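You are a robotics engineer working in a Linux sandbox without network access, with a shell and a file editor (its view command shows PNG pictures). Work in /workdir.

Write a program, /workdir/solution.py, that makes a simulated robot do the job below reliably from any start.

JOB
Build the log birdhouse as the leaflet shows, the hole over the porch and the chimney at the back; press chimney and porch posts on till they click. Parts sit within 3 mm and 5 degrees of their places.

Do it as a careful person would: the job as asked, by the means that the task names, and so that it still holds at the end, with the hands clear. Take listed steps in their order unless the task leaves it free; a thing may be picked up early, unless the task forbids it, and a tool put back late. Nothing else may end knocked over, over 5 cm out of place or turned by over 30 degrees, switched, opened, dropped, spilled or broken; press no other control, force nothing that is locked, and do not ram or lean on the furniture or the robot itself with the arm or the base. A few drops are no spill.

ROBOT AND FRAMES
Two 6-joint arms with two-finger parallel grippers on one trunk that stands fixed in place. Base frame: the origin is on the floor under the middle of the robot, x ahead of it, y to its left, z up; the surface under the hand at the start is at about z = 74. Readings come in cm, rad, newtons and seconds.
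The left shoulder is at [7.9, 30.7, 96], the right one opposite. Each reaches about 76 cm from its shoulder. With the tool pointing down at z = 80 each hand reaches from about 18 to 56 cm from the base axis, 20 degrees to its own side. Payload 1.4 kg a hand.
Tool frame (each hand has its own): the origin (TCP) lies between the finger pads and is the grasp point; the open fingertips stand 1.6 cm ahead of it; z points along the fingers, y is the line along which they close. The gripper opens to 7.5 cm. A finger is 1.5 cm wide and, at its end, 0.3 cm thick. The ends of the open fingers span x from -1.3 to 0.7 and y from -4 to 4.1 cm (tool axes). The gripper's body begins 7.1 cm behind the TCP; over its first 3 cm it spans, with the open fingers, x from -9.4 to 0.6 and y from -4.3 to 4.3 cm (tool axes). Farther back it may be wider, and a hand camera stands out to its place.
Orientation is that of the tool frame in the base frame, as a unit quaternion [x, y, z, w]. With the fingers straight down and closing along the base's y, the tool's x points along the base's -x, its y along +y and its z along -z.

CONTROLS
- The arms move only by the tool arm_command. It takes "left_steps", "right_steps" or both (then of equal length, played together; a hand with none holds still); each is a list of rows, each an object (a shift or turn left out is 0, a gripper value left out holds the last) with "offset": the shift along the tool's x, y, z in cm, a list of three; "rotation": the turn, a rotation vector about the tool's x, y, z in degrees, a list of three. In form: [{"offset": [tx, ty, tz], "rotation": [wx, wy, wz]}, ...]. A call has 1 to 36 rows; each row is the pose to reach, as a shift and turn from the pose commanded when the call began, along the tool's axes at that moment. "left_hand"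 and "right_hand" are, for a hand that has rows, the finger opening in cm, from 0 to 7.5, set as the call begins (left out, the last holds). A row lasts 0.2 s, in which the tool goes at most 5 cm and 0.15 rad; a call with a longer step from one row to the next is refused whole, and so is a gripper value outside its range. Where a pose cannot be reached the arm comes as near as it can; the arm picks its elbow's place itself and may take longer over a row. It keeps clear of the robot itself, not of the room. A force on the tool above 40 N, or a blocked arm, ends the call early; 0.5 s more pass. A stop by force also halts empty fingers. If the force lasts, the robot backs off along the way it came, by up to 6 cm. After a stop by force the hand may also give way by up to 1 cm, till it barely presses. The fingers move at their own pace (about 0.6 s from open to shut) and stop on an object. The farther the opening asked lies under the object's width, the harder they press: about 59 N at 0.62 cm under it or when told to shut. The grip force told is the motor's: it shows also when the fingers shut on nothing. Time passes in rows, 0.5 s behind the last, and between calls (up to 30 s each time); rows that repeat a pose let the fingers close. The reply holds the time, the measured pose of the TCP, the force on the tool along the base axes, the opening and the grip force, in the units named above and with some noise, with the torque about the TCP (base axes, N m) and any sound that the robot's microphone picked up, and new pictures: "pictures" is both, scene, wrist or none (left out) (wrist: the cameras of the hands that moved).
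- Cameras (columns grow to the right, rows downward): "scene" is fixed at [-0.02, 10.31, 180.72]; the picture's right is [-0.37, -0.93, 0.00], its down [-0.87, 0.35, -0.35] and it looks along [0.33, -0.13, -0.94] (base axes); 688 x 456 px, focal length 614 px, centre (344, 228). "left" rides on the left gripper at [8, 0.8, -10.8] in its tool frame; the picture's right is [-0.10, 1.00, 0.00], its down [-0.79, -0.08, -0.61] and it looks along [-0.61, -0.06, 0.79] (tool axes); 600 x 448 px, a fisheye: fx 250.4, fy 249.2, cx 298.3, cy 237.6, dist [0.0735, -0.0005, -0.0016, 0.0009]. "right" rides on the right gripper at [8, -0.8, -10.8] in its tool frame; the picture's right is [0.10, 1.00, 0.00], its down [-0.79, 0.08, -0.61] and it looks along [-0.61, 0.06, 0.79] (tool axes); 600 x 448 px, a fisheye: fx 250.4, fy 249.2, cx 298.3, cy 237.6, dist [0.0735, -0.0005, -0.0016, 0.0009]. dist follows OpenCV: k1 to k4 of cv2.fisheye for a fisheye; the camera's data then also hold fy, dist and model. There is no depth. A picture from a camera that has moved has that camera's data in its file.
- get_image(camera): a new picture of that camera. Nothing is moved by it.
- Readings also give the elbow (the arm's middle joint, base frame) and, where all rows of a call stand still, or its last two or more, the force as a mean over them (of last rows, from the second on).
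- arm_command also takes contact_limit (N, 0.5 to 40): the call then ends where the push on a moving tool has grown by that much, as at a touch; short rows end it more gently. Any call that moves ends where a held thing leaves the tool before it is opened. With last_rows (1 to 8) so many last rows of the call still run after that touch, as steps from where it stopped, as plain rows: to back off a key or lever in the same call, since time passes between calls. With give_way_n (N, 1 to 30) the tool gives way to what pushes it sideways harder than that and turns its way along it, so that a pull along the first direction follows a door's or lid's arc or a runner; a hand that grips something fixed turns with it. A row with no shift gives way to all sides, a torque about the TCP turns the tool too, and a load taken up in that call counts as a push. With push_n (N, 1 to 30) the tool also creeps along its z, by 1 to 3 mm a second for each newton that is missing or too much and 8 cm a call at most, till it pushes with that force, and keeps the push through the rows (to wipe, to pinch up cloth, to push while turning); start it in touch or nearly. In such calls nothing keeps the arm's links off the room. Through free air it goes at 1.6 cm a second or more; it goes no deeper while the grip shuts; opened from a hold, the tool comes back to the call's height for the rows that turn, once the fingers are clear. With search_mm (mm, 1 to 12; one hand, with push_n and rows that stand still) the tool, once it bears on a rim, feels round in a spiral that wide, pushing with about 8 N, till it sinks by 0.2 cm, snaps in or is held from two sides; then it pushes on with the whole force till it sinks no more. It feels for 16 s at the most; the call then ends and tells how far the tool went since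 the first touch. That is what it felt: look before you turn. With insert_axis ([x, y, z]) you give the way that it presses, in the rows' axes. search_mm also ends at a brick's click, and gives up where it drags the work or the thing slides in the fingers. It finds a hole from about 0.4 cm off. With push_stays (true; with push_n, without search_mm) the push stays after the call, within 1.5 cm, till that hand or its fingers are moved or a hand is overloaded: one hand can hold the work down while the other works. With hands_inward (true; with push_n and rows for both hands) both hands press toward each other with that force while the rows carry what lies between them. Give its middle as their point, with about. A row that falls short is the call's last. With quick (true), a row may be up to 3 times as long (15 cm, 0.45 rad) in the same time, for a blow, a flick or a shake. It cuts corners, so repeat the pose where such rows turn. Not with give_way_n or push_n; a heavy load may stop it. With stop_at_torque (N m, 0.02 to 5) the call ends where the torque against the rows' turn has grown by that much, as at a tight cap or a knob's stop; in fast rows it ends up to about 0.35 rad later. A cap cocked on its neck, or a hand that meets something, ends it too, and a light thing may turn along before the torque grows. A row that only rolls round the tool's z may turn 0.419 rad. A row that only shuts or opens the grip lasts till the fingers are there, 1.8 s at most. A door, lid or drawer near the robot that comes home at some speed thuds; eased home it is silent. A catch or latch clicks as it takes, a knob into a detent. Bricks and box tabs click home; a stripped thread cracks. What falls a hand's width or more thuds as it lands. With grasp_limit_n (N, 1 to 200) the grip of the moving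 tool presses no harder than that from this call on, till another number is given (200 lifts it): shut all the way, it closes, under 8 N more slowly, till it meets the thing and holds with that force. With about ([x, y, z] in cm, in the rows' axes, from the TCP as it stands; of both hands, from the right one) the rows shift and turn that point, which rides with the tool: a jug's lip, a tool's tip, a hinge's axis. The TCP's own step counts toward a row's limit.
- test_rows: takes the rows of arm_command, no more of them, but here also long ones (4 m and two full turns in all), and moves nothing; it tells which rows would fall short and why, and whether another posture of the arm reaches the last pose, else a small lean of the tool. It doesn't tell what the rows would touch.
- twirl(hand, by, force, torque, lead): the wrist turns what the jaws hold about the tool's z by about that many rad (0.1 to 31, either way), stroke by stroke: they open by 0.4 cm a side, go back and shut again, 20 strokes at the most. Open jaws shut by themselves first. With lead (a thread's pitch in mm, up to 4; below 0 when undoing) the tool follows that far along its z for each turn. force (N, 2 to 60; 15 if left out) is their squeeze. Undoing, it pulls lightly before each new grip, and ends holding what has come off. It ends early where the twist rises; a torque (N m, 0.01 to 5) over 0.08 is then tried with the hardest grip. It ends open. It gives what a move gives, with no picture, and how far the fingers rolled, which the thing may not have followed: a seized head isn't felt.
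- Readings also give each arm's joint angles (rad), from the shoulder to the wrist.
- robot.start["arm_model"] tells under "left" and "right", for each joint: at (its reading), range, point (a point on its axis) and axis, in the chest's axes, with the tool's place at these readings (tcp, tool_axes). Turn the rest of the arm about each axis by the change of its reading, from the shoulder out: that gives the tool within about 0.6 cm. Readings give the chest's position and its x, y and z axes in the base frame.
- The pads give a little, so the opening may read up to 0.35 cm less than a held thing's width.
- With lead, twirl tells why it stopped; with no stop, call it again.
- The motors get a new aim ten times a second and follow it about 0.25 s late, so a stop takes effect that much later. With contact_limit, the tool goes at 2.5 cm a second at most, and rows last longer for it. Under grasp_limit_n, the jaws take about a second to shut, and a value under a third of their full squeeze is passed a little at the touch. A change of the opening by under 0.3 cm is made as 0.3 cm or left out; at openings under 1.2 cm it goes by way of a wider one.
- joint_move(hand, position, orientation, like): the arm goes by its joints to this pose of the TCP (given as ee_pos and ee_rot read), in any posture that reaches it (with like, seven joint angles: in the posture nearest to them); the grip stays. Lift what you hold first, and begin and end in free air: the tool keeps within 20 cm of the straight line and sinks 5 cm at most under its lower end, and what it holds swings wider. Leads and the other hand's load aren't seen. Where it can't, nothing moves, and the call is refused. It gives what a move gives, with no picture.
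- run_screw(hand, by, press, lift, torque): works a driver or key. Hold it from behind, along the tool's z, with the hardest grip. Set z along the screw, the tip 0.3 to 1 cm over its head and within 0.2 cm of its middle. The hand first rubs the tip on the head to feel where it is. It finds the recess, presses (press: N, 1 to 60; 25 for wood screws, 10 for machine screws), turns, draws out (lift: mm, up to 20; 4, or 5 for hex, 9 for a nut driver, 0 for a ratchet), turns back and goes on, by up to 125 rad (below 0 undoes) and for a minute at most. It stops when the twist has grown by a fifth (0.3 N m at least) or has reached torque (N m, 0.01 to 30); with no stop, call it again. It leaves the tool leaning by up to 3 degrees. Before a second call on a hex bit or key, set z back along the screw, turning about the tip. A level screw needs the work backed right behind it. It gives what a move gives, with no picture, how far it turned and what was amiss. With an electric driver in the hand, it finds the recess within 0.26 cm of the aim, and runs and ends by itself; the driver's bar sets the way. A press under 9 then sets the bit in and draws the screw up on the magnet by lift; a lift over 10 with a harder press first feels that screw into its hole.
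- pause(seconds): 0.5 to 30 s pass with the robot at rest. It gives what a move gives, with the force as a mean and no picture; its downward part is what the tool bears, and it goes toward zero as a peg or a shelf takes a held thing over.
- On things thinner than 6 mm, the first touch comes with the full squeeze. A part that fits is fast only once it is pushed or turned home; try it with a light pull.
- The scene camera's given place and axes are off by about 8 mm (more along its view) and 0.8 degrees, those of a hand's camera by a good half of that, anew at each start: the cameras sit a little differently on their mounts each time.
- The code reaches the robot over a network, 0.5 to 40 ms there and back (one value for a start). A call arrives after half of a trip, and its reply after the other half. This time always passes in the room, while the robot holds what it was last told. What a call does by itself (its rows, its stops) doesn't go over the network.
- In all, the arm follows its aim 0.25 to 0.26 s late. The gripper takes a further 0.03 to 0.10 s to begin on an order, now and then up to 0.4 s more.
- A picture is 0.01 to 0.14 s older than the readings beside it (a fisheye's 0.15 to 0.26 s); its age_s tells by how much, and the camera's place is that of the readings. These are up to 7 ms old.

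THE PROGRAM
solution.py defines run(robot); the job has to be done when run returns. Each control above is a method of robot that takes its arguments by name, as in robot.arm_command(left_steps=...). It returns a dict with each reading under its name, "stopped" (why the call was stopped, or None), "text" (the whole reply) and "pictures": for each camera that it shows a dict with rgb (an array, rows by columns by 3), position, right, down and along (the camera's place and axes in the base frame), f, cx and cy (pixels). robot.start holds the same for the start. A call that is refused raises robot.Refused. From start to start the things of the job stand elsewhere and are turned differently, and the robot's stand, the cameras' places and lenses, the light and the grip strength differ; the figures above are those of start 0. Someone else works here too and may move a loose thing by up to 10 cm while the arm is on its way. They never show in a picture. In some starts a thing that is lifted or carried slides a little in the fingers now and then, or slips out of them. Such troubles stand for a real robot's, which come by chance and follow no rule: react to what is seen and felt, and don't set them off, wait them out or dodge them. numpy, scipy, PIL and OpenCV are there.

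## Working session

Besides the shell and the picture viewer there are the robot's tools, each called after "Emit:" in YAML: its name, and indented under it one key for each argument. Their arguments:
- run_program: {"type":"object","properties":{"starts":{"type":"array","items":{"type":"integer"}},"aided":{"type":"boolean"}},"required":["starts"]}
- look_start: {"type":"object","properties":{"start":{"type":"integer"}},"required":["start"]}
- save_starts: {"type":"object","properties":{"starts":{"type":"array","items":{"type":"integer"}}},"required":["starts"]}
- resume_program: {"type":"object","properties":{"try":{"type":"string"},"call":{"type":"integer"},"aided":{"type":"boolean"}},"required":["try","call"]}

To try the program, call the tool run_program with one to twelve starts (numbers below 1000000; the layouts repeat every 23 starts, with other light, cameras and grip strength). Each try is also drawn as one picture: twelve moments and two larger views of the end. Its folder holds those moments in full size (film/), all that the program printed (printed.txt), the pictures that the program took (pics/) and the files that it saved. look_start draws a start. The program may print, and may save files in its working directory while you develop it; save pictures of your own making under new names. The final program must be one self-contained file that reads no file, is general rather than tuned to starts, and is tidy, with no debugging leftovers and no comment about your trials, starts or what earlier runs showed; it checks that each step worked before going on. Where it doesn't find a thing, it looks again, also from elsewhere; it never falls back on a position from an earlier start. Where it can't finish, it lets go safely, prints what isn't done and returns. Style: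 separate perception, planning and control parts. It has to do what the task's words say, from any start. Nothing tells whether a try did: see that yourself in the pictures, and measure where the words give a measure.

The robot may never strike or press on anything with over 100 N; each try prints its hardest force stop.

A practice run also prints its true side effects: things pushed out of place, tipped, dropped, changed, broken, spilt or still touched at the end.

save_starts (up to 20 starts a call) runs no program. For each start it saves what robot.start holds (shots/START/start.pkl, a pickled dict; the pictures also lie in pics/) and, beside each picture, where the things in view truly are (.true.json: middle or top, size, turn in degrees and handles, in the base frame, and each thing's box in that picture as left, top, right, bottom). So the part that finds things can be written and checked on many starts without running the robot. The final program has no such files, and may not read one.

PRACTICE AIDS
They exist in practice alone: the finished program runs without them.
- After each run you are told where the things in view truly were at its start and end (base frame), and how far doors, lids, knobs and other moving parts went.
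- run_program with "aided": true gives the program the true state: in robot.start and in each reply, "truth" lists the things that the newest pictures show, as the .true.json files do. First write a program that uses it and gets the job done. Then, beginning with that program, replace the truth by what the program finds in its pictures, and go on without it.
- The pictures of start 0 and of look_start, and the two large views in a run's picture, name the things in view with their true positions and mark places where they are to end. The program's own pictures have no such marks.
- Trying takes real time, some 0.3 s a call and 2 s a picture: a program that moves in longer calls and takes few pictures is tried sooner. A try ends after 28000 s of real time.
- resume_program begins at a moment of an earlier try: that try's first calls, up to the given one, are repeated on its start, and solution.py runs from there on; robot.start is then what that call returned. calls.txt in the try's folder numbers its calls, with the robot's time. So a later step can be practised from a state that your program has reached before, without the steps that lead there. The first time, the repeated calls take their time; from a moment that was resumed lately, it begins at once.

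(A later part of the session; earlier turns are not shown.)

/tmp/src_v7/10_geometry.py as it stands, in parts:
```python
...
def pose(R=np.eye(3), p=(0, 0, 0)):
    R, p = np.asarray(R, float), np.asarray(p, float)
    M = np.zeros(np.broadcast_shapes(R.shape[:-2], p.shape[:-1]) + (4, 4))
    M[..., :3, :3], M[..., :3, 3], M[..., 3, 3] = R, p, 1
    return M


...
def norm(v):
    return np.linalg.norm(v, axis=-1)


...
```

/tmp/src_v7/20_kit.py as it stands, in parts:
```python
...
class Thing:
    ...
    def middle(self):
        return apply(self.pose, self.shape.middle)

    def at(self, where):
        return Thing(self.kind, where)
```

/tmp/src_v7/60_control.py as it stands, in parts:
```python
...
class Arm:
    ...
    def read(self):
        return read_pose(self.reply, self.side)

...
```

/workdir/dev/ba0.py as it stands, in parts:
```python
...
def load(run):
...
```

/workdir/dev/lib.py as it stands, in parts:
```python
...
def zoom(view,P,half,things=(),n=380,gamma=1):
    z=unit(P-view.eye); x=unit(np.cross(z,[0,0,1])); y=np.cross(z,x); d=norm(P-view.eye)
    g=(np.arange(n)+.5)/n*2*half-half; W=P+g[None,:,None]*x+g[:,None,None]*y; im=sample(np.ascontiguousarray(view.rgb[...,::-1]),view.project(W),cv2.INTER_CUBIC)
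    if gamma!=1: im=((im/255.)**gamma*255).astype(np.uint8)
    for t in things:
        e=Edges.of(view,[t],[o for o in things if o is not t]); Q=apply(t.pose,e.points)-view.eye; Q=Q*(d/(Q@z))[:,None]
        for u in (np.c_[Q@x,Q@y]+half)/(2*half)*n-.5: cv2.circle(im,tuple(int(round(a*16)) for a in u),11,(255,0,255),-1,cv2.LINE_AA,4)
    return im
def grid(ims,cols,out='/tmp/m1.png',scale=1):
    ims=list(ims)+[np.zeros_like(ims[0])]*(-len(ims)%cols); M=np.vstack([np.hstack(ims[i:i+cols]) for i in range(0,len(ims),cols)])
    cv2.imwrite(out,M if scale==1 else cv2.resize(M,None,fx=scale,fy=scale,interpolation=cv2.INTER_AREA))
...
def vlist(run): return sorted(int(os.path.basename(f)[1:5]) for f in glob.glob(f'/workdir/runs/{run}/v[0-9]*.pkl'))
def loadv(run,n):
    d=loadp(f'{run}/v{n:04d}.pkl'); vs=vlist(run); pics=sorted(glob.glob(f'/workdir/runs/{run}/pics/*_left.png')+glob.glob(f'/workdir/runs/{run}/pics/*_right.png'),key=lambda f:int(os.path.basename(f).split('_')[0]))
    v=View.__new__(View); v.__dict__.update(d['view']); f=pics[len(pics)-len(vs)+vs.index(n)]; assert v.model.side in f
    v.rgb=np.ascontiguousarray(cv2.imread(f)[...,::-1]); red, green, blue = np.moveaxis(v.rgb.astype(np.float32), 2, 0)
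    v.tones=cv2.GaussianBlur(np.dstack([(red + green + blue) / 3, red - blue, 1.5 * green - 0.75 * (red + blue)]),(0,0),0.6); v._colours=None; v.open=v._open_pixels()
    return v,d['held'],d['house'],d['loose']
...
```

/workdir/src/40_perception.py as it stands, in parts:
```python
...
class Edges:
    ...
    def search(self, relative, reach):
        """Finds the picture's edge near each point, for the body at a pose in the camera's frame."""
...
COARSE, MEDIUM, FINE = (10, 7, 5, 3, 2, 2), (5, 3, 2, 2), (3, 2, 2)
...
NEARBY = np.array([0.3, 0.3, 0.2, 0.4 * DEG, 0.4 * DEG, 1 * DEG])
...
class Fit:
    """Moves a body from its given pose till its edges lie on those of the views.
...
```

```bash
cd /workdir; awk -F'[][ ]' '($2>=285 && $2<=298) || ($2>=401 && $2<=412) || ($2>=487 && $2<=498)' runs/029_start24/log.txt | sed -E 's/ +/ /g' | cut -c1-190; cat runs/029_start24/printed.txt | tail -30
```

```text
[285 430s] look right [51.08 -9.32 88.24]
[285 430s] house sup 0.77/948 [-0.02 0.07 0.16 0.19 -0.12 0.07] 0.6s
[285 430s] SEAT 3 sup 0.82/168 [] [ 0.01 -0.01 0.13 -0.07 0.01 0.22]
[285 430s] misfit [0.03 0. ]
[285 430s] STEP 4
[285 430s] pick long plain log left [56. 10.2] up 1.0 pitch 30 w2.0/3.7 c0.1
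[289 440s] cmd left 20 {'left_hand': 3.7} w 3.7 F [0.3, 0.4, -0.1] 
[290 440s] look left [55.34 10.32 79.62]
[290 440s] part long plain log sup 0.90/202 [-0.06 -0.23 0.07 0.04 -0.32 -0.06] 0.0s
[291 442s] glide miss [-0.01 0.04 0.08 -0.04 0.06 -0.04] F [-0.6, 0.1, 0.0]
[292 443s] glide miss [ 0.06 0.17 0.71 0.8 -0.36 0.29] F [-4.3, 0.3, 11.8]
[293 445s] glide miss [ 0.67 0.07 1.02 0.85 -2.02 0.18] F [-8.5, 1.5, 25.5]
[294 446s] cmd left 2 {'left_hand': 0.0} w 0.0 F [0.6, -0.5, 1.4] 
[295 447s] cmd left 2 {'left_hand': 3.7} w 3.67 F [-1.2, -3.8, 4.4] 
[296 449s] glide miss [-0.19 -0.39 -0.93 -1.01 0.45 -0.3 ] F [1.4, -0.7, -1.0]
[296 449s] TROUBLE Lost a long plain log is not where it was
[298 452s] glide miss [-0.08 -0.03 -0.1 0.05 0.14 -0.11] F [-0.8, 0.1, -0.2]
[298 452s] STEP 4
[298 452s] look_at [55.98 9.93 75. ] (22,)
[401 596s] look left [24.87 -3.52 83.55]
[401 596s] find 4 views {'long plain log': 1} found 1 doubt [] 3.8s
[401 596s] STEP 4
[401 596s] pick long plain log left [57.4 14.6] up 1.0 pitch 30 w2.0/3.7 c0.1
[403 606s] cmd left 22 {'left_hand': 3.7} w 3.7 F [-1.4, 0.7, 0.2] 
[404 606s] look left [56.74 14.68 79.57]
[404 606s] part long plain log sup 0.93/202 [ 0.08 -0.08 0.04 0.07 -0.23 0.09] 0.0s
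[405 607s] glide miss [-0.04 -0.01 0.24 0.04 -0.07 0.08] F [-0.9, 0.7, 0.6]
[406 609s] glide miss [ 0.63 -0.49 0.94 -1.4 -1.2 -0.51] F [-5.1, 0.7, 13.8]
[407 611s] glide miss [ 0.45 -0.54 0.91 -1.56 -1.16 -0.3 ] F [-9.4, 4.0, 28.7]
[408 612s] cmd left 2 {'left_hand': 0.0} w 0.0 F [-8.2, 1.9, 25.3] 
[409 614s] cmd left 2 {'left_hand': 3.7} w 3.67 F [-4.1, -1.8, 19.5] 
[410 615s] glide miss [-0.67 0.4 -1.3 0.99 1.24 0.31] F [0.7, 0.3, 0.2]
[410 615s] TROUBLE Lost a long plain log is not where it was
[412 619s] glide miss [-0.05 -0.01 -0.12 0.12 0.02 0.03] F [-0.5, 0.0, -0.4]
[412 619s] STEP 4
[412 619s] look_at [57.5 14.53 75. ] (22,)
[487 720s] look left [47.16 4.79 84.22]
[487 720s] find 2 views {'long plain log': 1} found 1 doubt [] 2.1s
[487 720s] STEP 5
[487 720s] pick long plain log left [50.2 12.4] up 1.0 pitch 50 w2.0/3.7 c0.3
[489 729s] cmd left 26 {'left_hand': 3.7} w 3.7 F [-0.1, 0.5, 1.5] 
[490 729s] look left [47.23 13.49 79.32]
[490 729s] part long plain log sup 0.82/159 [ 0.14 -0.08 0.04 -0.09 -0.06 -0.46] 0.1s
[491 731s] glide miss [-0.11 0.04 -0.06 0.02 0.4 0.16] F [-0.4, 0.5, 1.5]
[492 732s] glide miss [ 0.5 -0.22 0.7 -0.59 -1.67 0.03] F [-1.1, -0.6, 2.1]
[493 734s] glide miss [ 0.81 -0.24 0.63 -0.56 -2.51 -0.42] F [-0.7, 1.2, 4.2]
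[494 740s] cmd left 2 {'left_hand': 0.0} w 2.44 F [-0.2, -0.4, 3.7] 
[495 741s] cmd left 2 {'left_hand': 3.7} w 3.75 F [-0.5, 0.6, 4.0] 
[496 742s] glide miss [-0.48 0.06 -0.75 0.54 1.32 -0.31] F [-0.3, 0.3, -0.5]
[496 742s] TROUBLE Lost a long plain log is not where it was
[498 746s] glide miss [-0.02 0.02 -0.04 0.09 0.07 0.15] F [0.4, -0.1, -1.4]
[498 746s] STEP 5
[498 746s] look_at [50.35 12.28 75. ] (22,)
Setback: PRACTICE DROP of long plain log at [34.84  0.47 91.41].
Setback: PRACTICE DROP of long plain log at [49.96 -0.1  87.59].
Setback: PRACTICE DROP of short plain log at [ 42.83 -25.63  85.08].
Setback: PRACTICE DROP of short plain log at [ 36.21 -15.49  91.01].
Setback: a long plain log is not where it was.
Setback: a long plain log is not where it was.
Setback: a long plain log is not where it was.
Setback: PRACTICE DROP of long plain log at [42.29 11.79 86.07].
Setback: PRACTICE DROP of long plain log at [42.6   2.33 90.8 ].
Setback: a long plain log is not where it was.
Setback: a long plain log is not where it was.
Setback: PRACTICE DROP of long plain log at [53.1  17.69 82.93].
Setback: a long plain log is not where it was.
Setback: a long plain log is not where it was.
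Setback: a long plain log is not found.
Setback: a long plain log is not where it was.
Setback: a long plain log is not where it was.
Setback: a long plain log is not where it was.
Stopped: a long plain log is not where it was.
Not in place: 3 x long plain log, 2 x short green log, 2 x long green log, 2 x short plain log, 1 x plain gable, 1 x gable with a hole, 1 x roof, 1 x chimney, 2 x porch post
todo 15 calls 1375 cpu 446
```

```bash
cd /workdir; cat > /tmp/t.py <<'E'
from lib import *
ims=[]
for n in (290,404,490,617,620,724):
    vs=vlist('029_start24'); n=min(vs,key=lambda k:abs(k-n))
    v,held,house,loose=loadv('029_start24',n)
    P={290:(56,10),404:(57,14),490:(50,12)}.get(n,(57,18))
    ims.append(zoom(v,np.array([*P,75.]),13,loose+house,n=420))
grid(ims,3)
E
./py /tmp/t.py
```

```text
(no output)
```

View /tmp/m1.png

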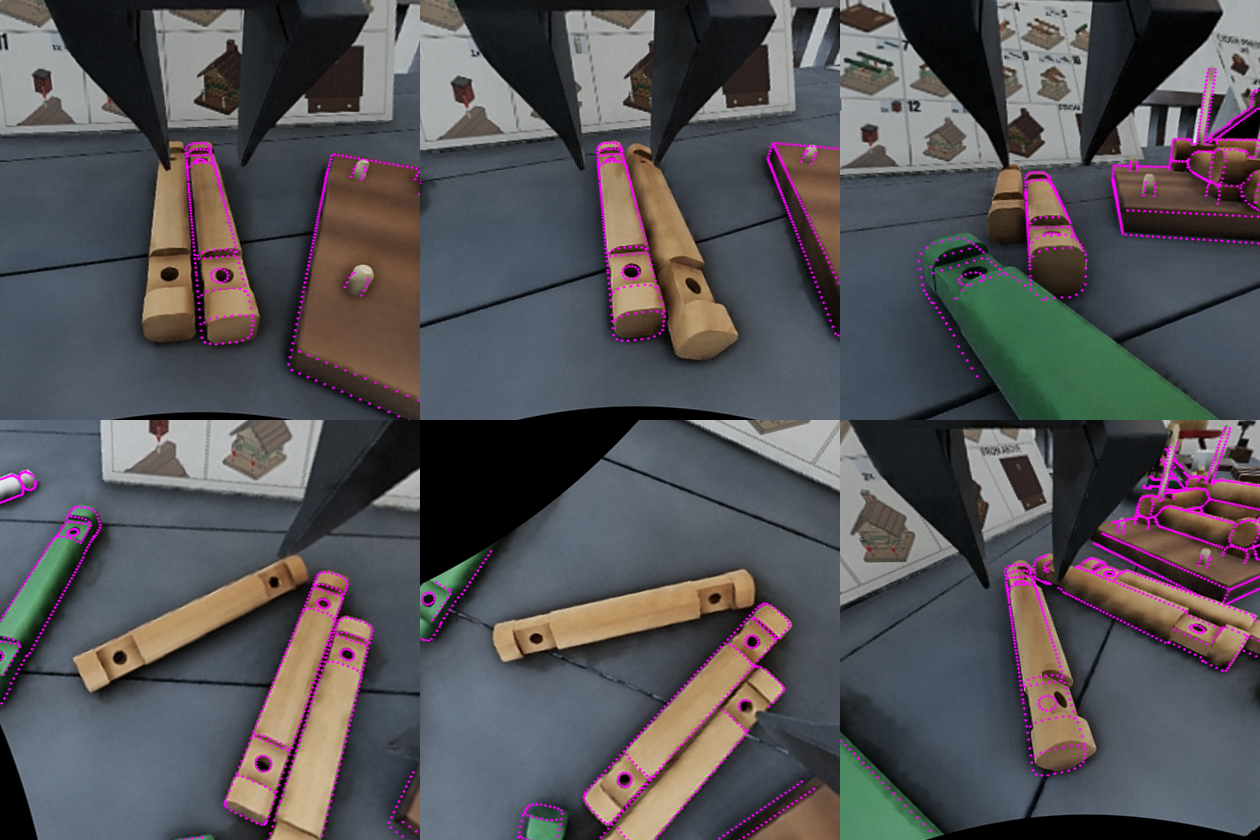

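```bash
cd /workdir; sed -n 1,180p src/20_kit.py
```

```text
# =============================================================================
# The kit: the parts' shapes, and their places as the leaflet shows them
# =============================================================================

TABLE = 74.0
PLATE = 1.6                     # thickness of the floor
HOUSE_Y = 2.4                   # middle of the walls on the floor; the porch is toward -y
DOWEL_X, DOWEL_Y, DOWEL_TOP = 5.5, 4.2, 10.8
NOTCH, LOG_END = 1.1, 1.2       # half the length of a log's notch, and the length of the end beyond it
RIDGE, CHIMNEY_Y = 9.74, 3.88    # on the roof: top of the ridge beam, and the place of its peg
PORCH_PEGS = [(side * 5.04, -7.78) for side in (1, -1)]
WARM, GREEN, BRIGHT, RED, SOLID = range(5)
HALF_TURN = spin(Z, np.pi)


def log_pieces(axis, half_length, hole, lowest=-1.0):
    """A notched log along an axis; a sill is one cut off at its middle."""
    def cut(profile):
        return [(u, max(v, lowest)) for u, v in profile]
    body = cut([(s * u, t * v) for s in (1, -1) for t in (1, -1) for u, v in ((1, 0.65), (0.57, 1))])
    waist = cut([(s, t * 0.5) for s in (1, -1) for t in (1, -1)])
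    pieces = [prism(body, axis, NOTCH - hole, hole - NOTCH)]
    for end in (1, -1):
        pieces += [prism(waist, axis, end * (hole - NOTCH), end * (hole + NOTCH)),
                   prism(body, axis, end * (hole + NOTCH), end * half_length)]
    return pieces


def log_shape(half_length, hole):
    notches = list(itertools.product((hole, -hole), (1, -1)))
    rims = [((x, 0, up * 0.5), (0, 0, up), 0.38) for x, up in notches]
    creases = [((x + side * NOTCH, -1, up * 0.5), (x + side * NOTCH, 1, up * 0.5), (0, 0, up), (-side, 0, 0))
               for x, up in notches for side in (1, -1)]
    return Shape(log_pieces(X, half_length, hole), rims, creases)


def floor_shape():
    pieces = [block(-8.47, 8.47, -9.57, 9.57, 0.04, PLATE - 0.09)]
    for x in (DOWEL_X, -DOWEL_X):
        pieces += [p + (x, HOUSE_Y, PLATE) for p in log_pieces(Y, 6.5, DOWEL_Y, lowest=-0.14)]
        pieces += [turned([(0.3, PLATE + 0.4), (0.3, 10.48), (0.18, DOWEL_TOP - 0.08)], (x, HOUSE_Y + y))
                   for y in (DOWEL_Y, -DOWEL_Y)]
    pieces += [turned([(0.32, PLATE - 0.2), (0.32, PLATE + 0.72), (0.24, PLATE + 0.88)], peg) for peg in PORCH_PEGS]
    return Shape(pieces)


def gable_shape(entrance):
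    rims = [((0, side * 0.8, 2.8), (0, side, 0), 1.39) for side in (1, -1) if entrance]
    return Shape([prism([(-7.8, 0), (7.8, 0), (7.8, 0.8), (0, 7.33), (-7.8, 0.8)], Y, -0.8, 0.8)], rims)


def roof_shape():
    """Two shingled slabs, the ridge beam with the chimney's peg, and the keel below it."""
    sine, cosine, pieces = np.sin(40 * DEG), np.cos(40 * DEG), []
    for side in (1, -1):
        eave, up, out = np.array([(side * 9.234, 0), (-side * cosine, sine), (side * sine, cosine)])
        profiles = [[eave, eave + 0.55 * out, (0, 7.75), (0, 7.75 + 0.55 / cosine)]]
        for foot in (eave + 0.55 * out + (0.1 + 2.806 * row) * up for row in range(4)):
            head = foot + 2.806 * up
            profiles.append([foot - 0.05 * out, foot + 0.24 * out, head + 0.01 * out, head - 0.05 * out])
        pieces += [prism(profile, Y, -7.61, 7.61) for profile in profiles]
    keel = [(side * y, z) for side in (1, -1) for y, z in ((3.27, 7.75), (3.27, 6.3), (2.78, 5.4))]
    pieces += [block(-0.885, 0.885, -7.68, 7.68, 7.8, RIDGE), prism(keel, X, -0.4, 0.4),
               turned([(0.32, RIDGE - 0.1), (0.32, 10.85), (0.22, 11.0)], (0, CHIMNEY_Y))]

    def clarity(point, along):
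        if abs(along[Y]) < 0.9 or point[Z] < 1.2:
            return 1.0
        return 0.3 if point[Z] > 7.5 else 0.0

    return Shape(pieces, clarity=clarity)


def chimney_shape():
    pieces = [block(-1.105, 1.105, -1.105, 1.105, 0, 3.28), block(-1.24, 1.24, -1.24, 1.24, 3.28, 3.69)]
    return Shape(pieces, [((0, 0, 0), (0, 0, -1), 0.41)], step=0.15)


BRICK_FACE, BRICK_ROW = 1.145, 0.566
MORTAR_LINES = np.array(  # points on the chimney's +x face, each with a stretch of its joint
    [((BRICK_FACE, y, row * BRICK_ROW), (0, 0.2, 0)) for row in range(1, 6) for y in np.linspace(-0.8, 0.8, 9)]
    + [((BRICK_FACE, side * BRICK_FACE / 2, (row + share) * BRICK_ROW), (0, 0, 0.2))
       for row in range(6) for side in (-1, 0, 1) for share in (0.35, 0.65)])


def post_shape():
    knob = [(0.75 * np.sin(angle), 4.23 - 0.62 * np.cos(angle)) for angle in np.array([35, 70, 110, 145, 168]) * DEG]
    pieces = [turned([(0.8, 0), (0.8, 3.35), (0.37, 3.68)], sides=16), turned(knob, sides=16)]
    return Shape(pieces, [((0, 0, 0), (0, 0, -1), 0.4)], step=0.15)


class Kind:
    """One sort of part.

    Rests are groups of poses on the table that look alike from afar; the kit is laid out in the first.
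    """

    def __init__(self, name, count, shape, colour, rests, symmetries=(np.eye(4),), outline=None):
        self.name, self.count, self.shape, self.colour, self.rests = name, count, shape, colour, rests
        self.symmetries = np.array(symmetries)
        self.hull = Shape([shape.corners if outline is None else outline], step=0.6)


def quarter_turns(rest, count=4):
    return [spin(Z, k * 2 * np.pi / count) @ rest for k in range(count)]


def lying(shape, height, tilt=0.0):
    """A small upright part laid on its side, its z along the table's x."""
    return shift(z=height) @ spin(Y, np.pi / 2 - tilt) @ pose(p=-shape.middle)


LONG_SHAPE, SHORT_SHAPE, FLOOR_SHAPE = log_shape(7.8, DOWEL_X), log_shape(6.5, DOWEL_Y), floor_shape()
CHIMNEY_SHAPE, POST_SHAPE = chimney_shape(), post_shape()
LOG_RESTS = [[shift(z=1), shift(z=1) @ spin(X, np.pi / 2)]]
LOG_FLIPS = [np.eye(4)] + [spin(axis, np.pi) for axis in (X, Y, Z)]
FLOOR = Kind("floor", 1, FLOOR_SHAPE, WARM, [quarter_turns(pose())], outline=FLOOR_SHAPE.pieces[0])
LONG_PLAIN = Kind("long plain log", 6, LONG_SHAPE, WARM, LOG_RESTS, LOG_FLIPS)
LONG_GREEN = Kind("long green log", 2, LONG_SHAPE, GREEN, LOG_RESTS, LOG_FLIPS)
SHORT_PLAIN = Kind("short plain log", 4, SHORT_SHAPE, WARM, LOG_RESTS, LOG_FLIPS)
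SHORT_GREEN = Kind("short green log", 2, SHORT_SHAPE, GREEN, LOG_RESTS, LOG_FLIPS)
FRONT_GABLE = Kind("gable with a hole", 1, gable_shape(True), WARM, [[pose()]], quarter_turns(pose(), 2))
BACK_GABLE = Kind("plain gable", 1, gable_shape(False), WARM, [[pose()]], quarter_turns(pose(), 2))
ROOF = Kind("roof", 1, roof_shape(), WARM, [[pose(), spin(Z, np.pi / 2)]])
CHIMNEY = Kind("chimney", 1, CHIMNEY_SHAPE, RED, [[lying(CHIMNEY_SHAPE, 1.18, 2.4 * DEG)], [pose()]],
               quarter_turns(pose()))
POST = Kind("porch post", 2, POST_SHAPE, BRIGHT, [quarter_turns(lying(POST_SHAPE, 0.8), 2), [pose()]],
            quarter_turns(pose(), 12))
LOGS, GABLES, STUBS = [LONG_PLAIN, LONG_GREEN, SHORT_PLAIN, SHORT_GREEN], [FRONT_GABLE, BACK_GABLE], [CHIMNEY, POST]
PARTS = LOGS + GABLES + [ROOF] + STUBS


class Seat:
    """A part's place in the floor's frame, and how far above it the part first meets the house.

    The bearer is the seat of the part whose peg it goes on, if that is not the floor.
    """

    def __init__(self, kind, where, entry, clicks=False, bearer=None):
        self.kind, self.pose, self.entry, self.clicks, self.bearer = kind, where, entry, clicks, bearer

    def on(self, floor_pose):
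        return Thing(self.kind, floor_pose @ self.pose)


def course(kind, height):
    """The seats of two logs that lie opposite each other."""
    if kind.shape is LONG_SHAPE:
        places = [shift(0, HOUSE_Y + side * DOWEL_Y, height) for side in (1, -1)]
    else:
        places = [shift(side * DOWEL_X, HOUSE_Y, height) @ spin(Z, np.pi / 2) for side in (1, -1)]
    return [Seat(kind, place, DOWEL_TOP + 0.5 - height) for place in places]


WALL_TOP = PLATE + 8
ROOF_SEAT = Seat(ROOF, shift(0, HOUSE_Y, WALL_TOP - 0.42), 2.35)
LEAFLET = [course(kind, PLATE + 1 + layer) for layer, kind in enumerate(
    (LONG_PLAIN, SHORT_PLAIN, LONG_PLAIN, SHORT_GREEN, LONG_GREEN, SHORT_PLAIN, LONG_PLAIN))]
LEAFLET += [[Seat(kind, shift(0, HOUSE_Y + y, WALL_TOP), DOWEL_TOP - WALL_TOP)
             for kind, y in ((BACK_GABLE, DOWEL_Y), (FRONT_GABLE, -DOWEL_Y))],
            [ROOF_SEAT],
            [Seat(CHIMNEY, ROOF_SEAT.pose @ shift(0, CHIMNEY_Y, RIDGE), 1.26, clicks=True, bearer=ROOF_SEAT)],
            [Seat(POST, shift(x, y, PLATE), 0.9, clicks=True) for x, y in PORCH_PEGS]]
SEATS = list(itertools.chain(*LEAFLET))


class Thing:
    """A part and where it is. A propped one has fallen partly on something else."""

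    def __init__(self, kind, where):
        self.kind, self.shape, self.pose, self.propped = kind, kind.shape, where, False

    @property
    def middle(self):
        return apply(self.pose, self.shape.middle)

    def at(self, where):
        return Thing(self.kind, where)
```

```bash
cd /workdir; for r in 37 43; do echo == $r; n=$(grep "PRACTICE DROP" runs/029_start$r/log.txt | tail -1 | sed -E 's/^\[([0-9]+).*/\1/'); W=150 ./show 029_start$r $n 9000 "part porch|part chim|held sup|house sup|misfit|sway|SEAT|part gable|part plain|part roof" | head -42; done
```

```text
== 37
[532] TROUBLE Trouble PRACTICE DROP of short plain log at [37.85 4.26 90.75]
[534] look_at [38.04 3.9 75. ] (22,)
[540] find 2 views {'short plain log': 1, 'long plain log': 1} found 0 doubt [('short plain log', [26.0, -58.0], 0.63), ('short plain log', [43.0, -58
[540] look_at [37.54 26.3 75. ] (22,)
[546] find 4 views {'short plain log': 1, 'long plain log': 1} found 1 doubt [('short plain log', [26.0, -58.0], 0.63), ('short plain log', [23.0, 4.0
[546] look_at [61.41 57.23 75. ] (22,)
[549] find 5 views {'short plain log': 1} found 0 doubt [('short plain log', [26.0, -58.0], 0.63), ('short plain log', [23.0, 4.0], 0.54), ('short pla
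[549] look_at [22.63 4.32 75. ] (22,)
[555] find 7 views {'short plain log': 1} found 0 doubt [('short plain log', [23.0, 4.0], 0.58), ('short plain log', [26.0, -58.0], 0.63), ('short pla
[555] look_at [ 72.35 -48.73 75. ] (22,)
[555] find 7 views {'short plain log': 1} found 0 doubt [('short plain log', [23.0, 4.0], 0.58), ('short plain log', [26.0, -58.0], 0.63), ('short pla
[555] look_at [ 42.69 -57.66 75. ] (22,)
[555] find 7 views {'short plain log': 1} found 0 doubt [('short plain log', [23.0, 4.0], 0.58), ('short plain log', [26.0, -58.0], 0.63), ('short pla
[555] look_at [ 26.1 -57.81 75. ] (22,)
[564] find 9 views {'short plain log': 1} found 0 doubt [('short plain log', [23.0, 4.0], 0.58), ('short plain log', [72.0, -49.0], 0.63), ('short pla
[564] look_at [ 52.4 -52.99 75. ] (22,)
[567] find 10 views {'short plain log': 1} found 0 doubt [('short plain log', [23.0, 4.0], 0.58), ('short plain log', [73.0, -50.0], 0.53), ('short pl
[567] look_at [ 31.12 -51.96 75. ] (22,)
[574] find 12 views {'short plain log': 1} found 0 doubt [('short plain log', [23.0, 4.0], 0.58), ('short plain log', [40.0, -55.0], 0.41), ('short pl
[644] find 22 views {'short plain log': 1} found 1 doubt []
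[644] pick short plain log right [22.9 4.5] up 1.0 pitch 45 w2.0/3.7 c0.2
[645] TEST right hand would fall short: row 5 (row 5: the arm would meet the robot's body; short by 1.1 cm and 0.035 rad; no clear posture reaches the
[645] TROUBLE Trouble the right hand has no clear way
[647] pick short plain log left [22.9 4.5] up 1.0 pitch 40 w2.0/3.7 c0.4
[652] part short plain log sup 0.45/178 [-0.08 -0.27 0.12 -0.13 -0.03 -0.62]
[652] TROUBLE Lost a short plain log is not where it was
[654] look_at [22.86 4.5 75. ] (22,)
[660] find 2 views {'short plain log': 1} found 0 doubt [('short plain log', [23.0, 4.0], 0.62), ('short plain log', [20.0, -19.0], 0.46), ('short pla
[660] look_at [71.93 4.14 75. ] (22,)
[663] find 3 views {'short plain log': 1} found 0 doubt [('short plain log', [23.0, 4.0], 0.62), ('short plain log', [66.0, -45.0], 0.54), ('short pla
[663] look_at [ 60.02 -23.84 75. ] (22,)
[671] find 5 views {'short plain log': 1} found 0 doubt [('short plain log', [23.0, 4.0], 0.58), ('short plain log', [60.0, -31.0], 0.48), ('short pla
[671] look_at [ 59.58 -30.97 75. ] (22,)
[678] find 7 views {'short plain log': 1} found 0 doubt [('short plain log', [23.0, 4.0], 0.58), ('short plain log', [60.0, -31.0], 0.48), ('short pla
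[678] look_at [ 40.79 -24.04 75. ] (22,)
[684] find 9 views {'short plain log': 1} found 0 doubt [('short plain log', [23.0, 4.0], 0.58), ('short plain log', [60.0, -31.0], 0.48), ('short pla
[684] look_at [61.84 55.98 75. ] (22,)
[689] find 10 views {'short plain log': 1} found 0 doubt [('short plain log', [23.0, 4.0], 0.58), ('short plain log', [60.0, -31.0], 0.48), ('short pl
[689] look_at [56.14 12.35 75. ] (22,)
[695] find 12 views {'short plain log': 1} found 0 doubt [('short plain log', [23.0, 4.0], 0.58), ('short plain log', [60.0, -31.0], 0.48), ('short pl
[695] look_at [ 42.05 -55.35 75. ] (22,)
[695] find 12 views {'short plain log': 1} found 0 doubt [('short plain log', [23.0, 4.0], 0.58), ('short plain log', [60.0, -31.0], 0.48), ('short pl
== 43
[523] TROUBLE Trouble PRACTICE DROP of short plain log at [ 46.27 -21.24 83.98]
[525] look_at [ 46.7 -21.13 75. ] (22,)
[531] find 2 views {'short plain log': 1} found 1 doubt []
[531] pick short plain log right [ 42.2 -26.4] up 1.0 pitch 40 w2.0/3.7 c0.2
[534] part short plain log sup 0.86/171 [ 0.93 -0.51 0.41 0.05 -0.92 -0.13]
[534] TROUBLE Changed the short plain log lies otherwise than planned for
[536] pick short plain log right [ 43.2 -26.9] up 1.0 pitch 40 w2.0/3.7 c0.2
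[539] part short plain log sup 0.87/177 [-0.04 -0.02 0.33 0.06 -0.79 0.02]
[544] insert 10 right [48.9 -4.3] up 1.0 pitch 40 w2.0/3.7 c0.1
[559] pick short plain log right [ 42.8 -12.1] up 0.0 pitch -38 w1.2/2.9 c0.9
[562] part short plain log sup 0.61/159 [ -0.07 -0.89 -0.2 -78.87 -43.32 -0.19]
[562] TROUBLE Changed the short plain log lies otherwise than planned for
[564] pick short plain log right [ 42.7 -13. ] up 1.0 pitch 30 w2.0/3.2 c0.4
[567] part short plain log sup 0.66/187 [-0.13 0.87 0.25 0.11 -0.09 0.22]
[572] cmd right 6 {} w 0.0 F [-0.6, -0.3, 0.8] stopped in row 2 (right hand): the force on the tool passed its limit at 40 N (the readings are from af
[573] TROUBLE Trouble the right arm stopped: stopped in row 2 (right hand): the force on the tool passed its limit at 40 N (the readings are from afte
[575] look_at [ 42.92 -11.52 75. ] (22,)
[581] find ['PROPPED'] 2 views {'short plain log': 1} found 1 doubt []
[581] pick short plain log right [ 42.6 -11.5] up -0.0 pitch -40 w1.2/2.9 c1.0
[584] part short plain log sup 0.63/159 [ 0.18 -0.89 -0.43 -82.01 -36.62 2.03]
[584] TROUBLE Changed the short plain log lies otherwise than planned for
[586] pick short plain log left [ 42.7 -12.4] up 1.0 pitch 43 w1.2/2.9 c0.6
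[591] part short plain log sup 0.41/80 [ 1.95 1.8 -0.19 0.01 -0.03 -0.45]
[591] TROUBLE Lost a short plain log is not where it was
[593] look_at [ 42.73 -12.39 74.99] (22,)
[601] find 2 views {'short plain log': 1} found 1 doubt []
[601] pick short plain log right [ 42.6 -11.1] up 0.0 pitch -38 w1.2/2.9 c0.9
[604] part short plain log sup 0.34/112 [-0.49 0.85 0.04 0.04 -0. -0.26]
[604] TROUBLE Lost a short plain log is not where it was
[606] look_at [ 42.64 -11.13 75. ] (22,)
[612] find ['PROPPED'] 2 views {'short plain log': 1} found 1 doubt []
[612] pick short plain log right [ 42.2 -11.6] up 0.1 pitch -32 w1.2/2.9 c0.9
[616] part short plain log sup 0.50/144 [-0.07 0.78 -0.14 -0.15 -0.05 -0.83]
[616] TROUBLE Lost a short plain log is not where it was
[618] look_at [ 42.24 -11.64 76.12] (22,)
[624] find 2 views {'short plain log': 1} found 1 doubt []
[624] pick short plain log right [ 42.7 -11.2] up 0.0 pitch -38 w1.2/2.9 c0.9
[627] part short plain log sup 0.42/146 [ 0.97 -0.22 -0.15 -82.42 -36.15 -0.15]
[627] TROUBLE Lost a short plain log is not where it was
[629] look_at [ 42.66 -11.18 75. ] (22,)
[635] find ['PROPPED'] 2 views {'short plain log': 1} found 1 doubt []
[635] pick short plain log right [ 42.8 -11.4] up 0.1 pitch -32 w1.2/2.9 c0.9
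```

```bash
cd /workdir; cat > /tmp/t.py <<'E'
from lib import *
ims=[]
for r,ns,P in (('029_start37',(555,652,657,660),(23,4.5)),('029_start43',(562,567,578,598),(42.6,-11.8))):
  for n in ns:
    vs=vlist(r); n=min(vs,key=lambda k:abs(k-n))
    v,held,house,loose=loadv(r,n)
    ims.append(zoom(v,np.array([*P,75.]),8,[],n=320,gamma=0.7))
grid(ims,4)
for r,P in (('029_start37',(23,4.5)),('029_start43',(42.6,-11.8)),('029_start24',(58,19))):
    fs=sorted(glob.glob(f'/workdir/runs/{r}/t[0-9]*.pkl'))
    for f in fs[::-1]:
        c=[t for t in pickle.load(open(f,'rb')) if 'log' in t['name'] and norm(np.array(t.get('middle',t.get('top')))[:2]-P)<2]
        if c: print(f,c); break
E
./py /tmp/t.py
```

```text
Traceback (most recent call last):
  File "/tmp/t.py", line 12, in <module>
    c=[t for t in pickle.load(open(f,'rb')) if 'log' in t['name'] and norm(np.array(t.get('middle',t.get('top')))[:2]-P)<2]
                                                                           ~~~~~~~~~~~~~~~~~~~~~~~~~~~~~~~~~~~~~~^^^^
IndexError: too many indices for array: array is 0-dimensional, but 1 were indexed
```

View /tmp/m1.png

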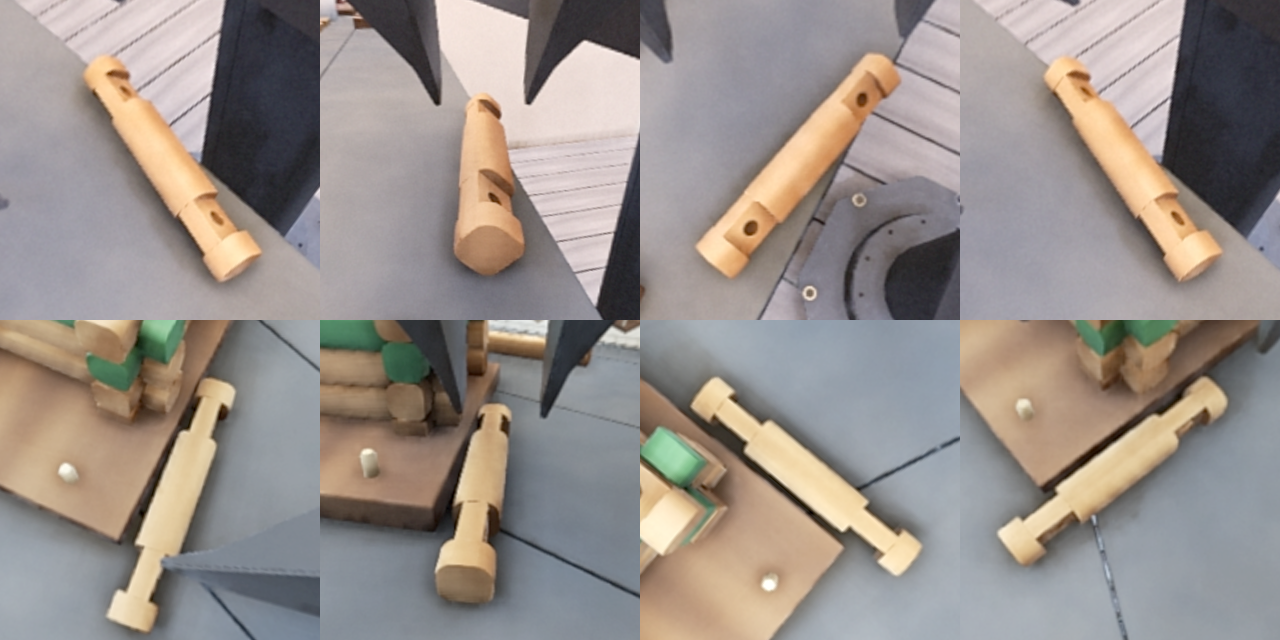

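```bash
cd /workdir; cat > /tmp/t.py <<'E'
from lib import *
r='029_start43';P=(42.6,-11.8)
fs=sorted(glob.glob(f'/workdir/runs/{r}/t[0-9]*.pkl'))
for f in fs:
    if not 520<int(f[-8:-4])<640: continue
    c=[t for t in pickle.load(open(f,'rb')) if 'log' in t['name'] and 'middle' in t and norm(np.array(t['middle'])[:2]-P)<3]
    if c: print(f[-8:],{k:c[0][k] for k in c[0] if k not in('box','name')})
ims=[]
for n in (562,567,578,584,598,604):
    vs=vlist(r); n=min(vs,key=lambda k:abs(k-n))
    v,held,house,loose=loadv(r,n)
    if n==562: th=min(loose,key=lambda t:norm(t.middle[:2]-P))
    others=house+[t for t in loose if norm(t.middle[:2]-P)>3]
    fits=[Fit([v],[th.at(pose(p=(dx,dy,0))@th.pose)],others,NEARBY*(2,2,.8,1,1,4),COARSE,restarts=6) for dx in(-.5,0,.5) for dy in (-.5,0,.5)]
    f=max(fits,key=lambda f:f.support); print(n,[round(x.support,2) for x in fits],f.pose[:3,3],f.count)
    ims.append(zoom(v,np.array([*P,75.]),8,[th.at(f.pose)]+house,n=400,gamma=0.7))
grid(ims,3)
E
./py /tmp/t.py
```

```text
562 [np.float64(0.91), np.float64(0.43), np.float64(0.29), np.float64(0.91), np.float64(0.91), np.float64(0.3), np.float64(0.91), np.float64(0.92), np.float64(0.31)] [ 42.74 -12.95  74.78] 133
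567 [np.float64(0.89), np.float64(0.9), np.float64(0.9), np.float64(0.87), np.float64(0.9), np.float64(0.9), np.float64(0.41), np.float64(0.9), np.float64(0.9)] [ 42.66 -12.    75.17] 134
578 [np.float64(0.95), np.float64(0.96), np.float64(0.45), np.float64(0.95), np.float64(0.95), np.float64(0.96), np.float64(0.95), np.float64(0.95), np.float64(0.96)] [ 42.64 -12.14  74.94] 149
584 [np.float64(0.88), np.float64(0.87), np.float64(0.34), np.float64(0.89), np.float64(0.89), np.float64(0.9), np.float64(0.89), np.float64(0.9), np.float64(0.48)] [ 42.75 -12.34  74.78] 130
598 [np.float64(0.33), np.float64(0.94), np.float64(0.94), np.float64(0.27), np.float64(0.94), np.float64(0.94), np.float64(0.21), np.float64(0.94), np.float64(0.92)] [ 42.65 -11.16  74.93] 136
604 [np.float64(0.95), np.float64(0.97), np.float64(0.41), np.float64(0.96), np.float64(0.96), np.float64(0.42), np.float64(0.96), np.float64(0.96), np.float64(0.51)] [ 42.74 -12.31  74.77] 114
```

View /tmp/m1.png

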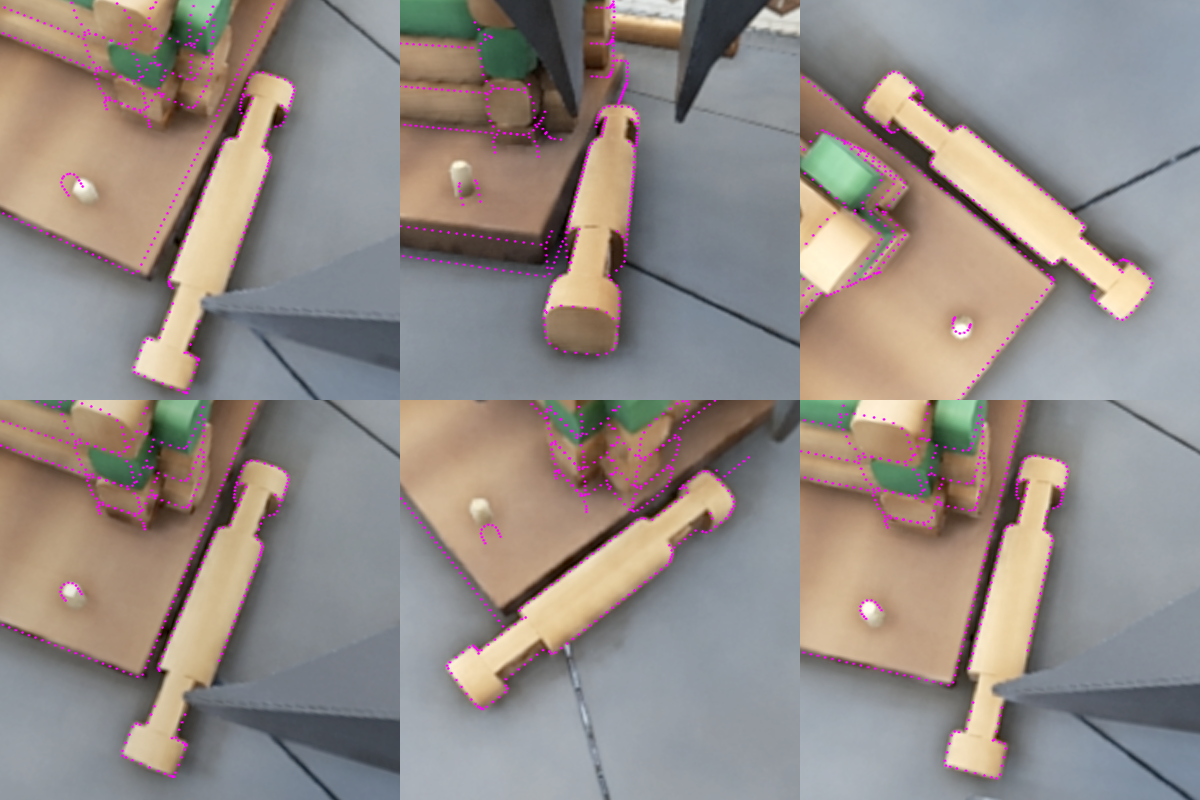

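```bash
cd /workdir; cat > /tmp/t.py <<'E'
import re,glob,numpy as np
rows=[]
for f in sorted(glob.glob('/workdir/runs/02[4-9]*/log.txt')):
    L=open(f).read().split('\n'); kind=None
    for i,l in enumerate(L):
        if ' pick ' in l or ' slide' in l: kind=l.split('] ',1)[1].strip()
        if re.search(r"_hand': 0.0",l) and i>3 and all('glide miss' in x for x in L[i-3:i]):
            m=[np.array(re.search(r'miss \[(.*?)\]',x).group(1).split(),float) for x in L[i-3:i]]
            F=[eval(x.split('F ')[1])[2] for x in L[i-3:i]]
            w=float(re.search(r' w ([-\d.]+)',l).group(1))
            rows.append((m[0][2],m[1][2],m[2][2],F[1]-F[0],F[2]-F[0],w,f.split('/')[-2],l[:6],kind))
a=np.array([r[:6] for r in rows]); print(len(a)); print(np.percentile(a,[0,1,50,95,99,100],axis=0).round(2))
for r in rows:
    if r[1]>0.3 or r[2]>0.3 or r[4]>8: print(np.round(r[:6],2),*r[6:])
E
./py /tmp/t.py | cut -c1-190
```

```text
852
[[-2.50e-01 -3.70e-01 -2.40e-01 -2.30e+00 -2.50e+00  0.00e+00]
 [-1.50e-01 -2.00e-01 -1.60e-01 -1.75e+00 -1.80e+00  1.06e+00]
 [ 6.00e-02 -0.00e+00 -1.00e-02  0.00e+00  5.00e-02  1.90e+00]
 [ 2.00e-01  1.30e-01  1.10e-01  1.30e+00  1.30e+00  1.99e+00]
 [ 2.70e-01  2.40e-01  1.80e-01  1.90e+00  2.35e+00  2.37e+00]
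 [ 4.00e-01  9.40e-01  1.02e+00  1.32e+01  2.81e+01  4.73e+00]]
[0.11 0.1  0.56 0.2  3.8  1.08] 025_start7 [455 7 pick long plain log left [37.9 12.1] up 0.0 pitch -38 w1.2/2.9 c0.9
[ 0.15 -0.16  0.31  0.5   1.1   2.32] 026_start0 [676 9 pick chimney left [59.3 30.8] up 0.0 pitch -23 w2.5/4.2 c4.2
[-0.24  0.32 -0.02  0.    0.7   1.92] 026_start13 [83 11 pick long plain log left [52.4  0.9] up 1.0 pitch 30 w2.0/3.7 c0.2
[-0.11  0.31 -0.07 -0.3   0.1   1.75] 026_start13 [694 1 pick roof right [ 57.1 -38. ] up 1.0 pitch 25 w1.8/3.5 c0.2
[ 0.08  0.71  1.02 11.8  25.5   0.  ] 029_start24 [294 4 pick long plain log left [56.  10.2] up 1.0 pitch 30 w2.0/3.7 c0.1
[ 0.24  0.94  0.91 13.2  28.1   0.  ] 029_start24 [408 6 pick long plain log left [57.4 14.6] up 1.0 pitch 30 w2.0/3.7 c0.1
[-0.06  0.7   0.63  0.6   2.7   2.44] 029_start24 [494 7 pick long plain log left [50.2 12.4] up 1.0 pitch 50 w2.0/3.7 c0.3
[ 0.1   0.03  0.37 -0.4  16.3   1.48] 029_start43 [571 8 pick short plain log right [ 42.7 -13. ] up 1.0 pitch 30 w2.0/3.2 c0.4
```

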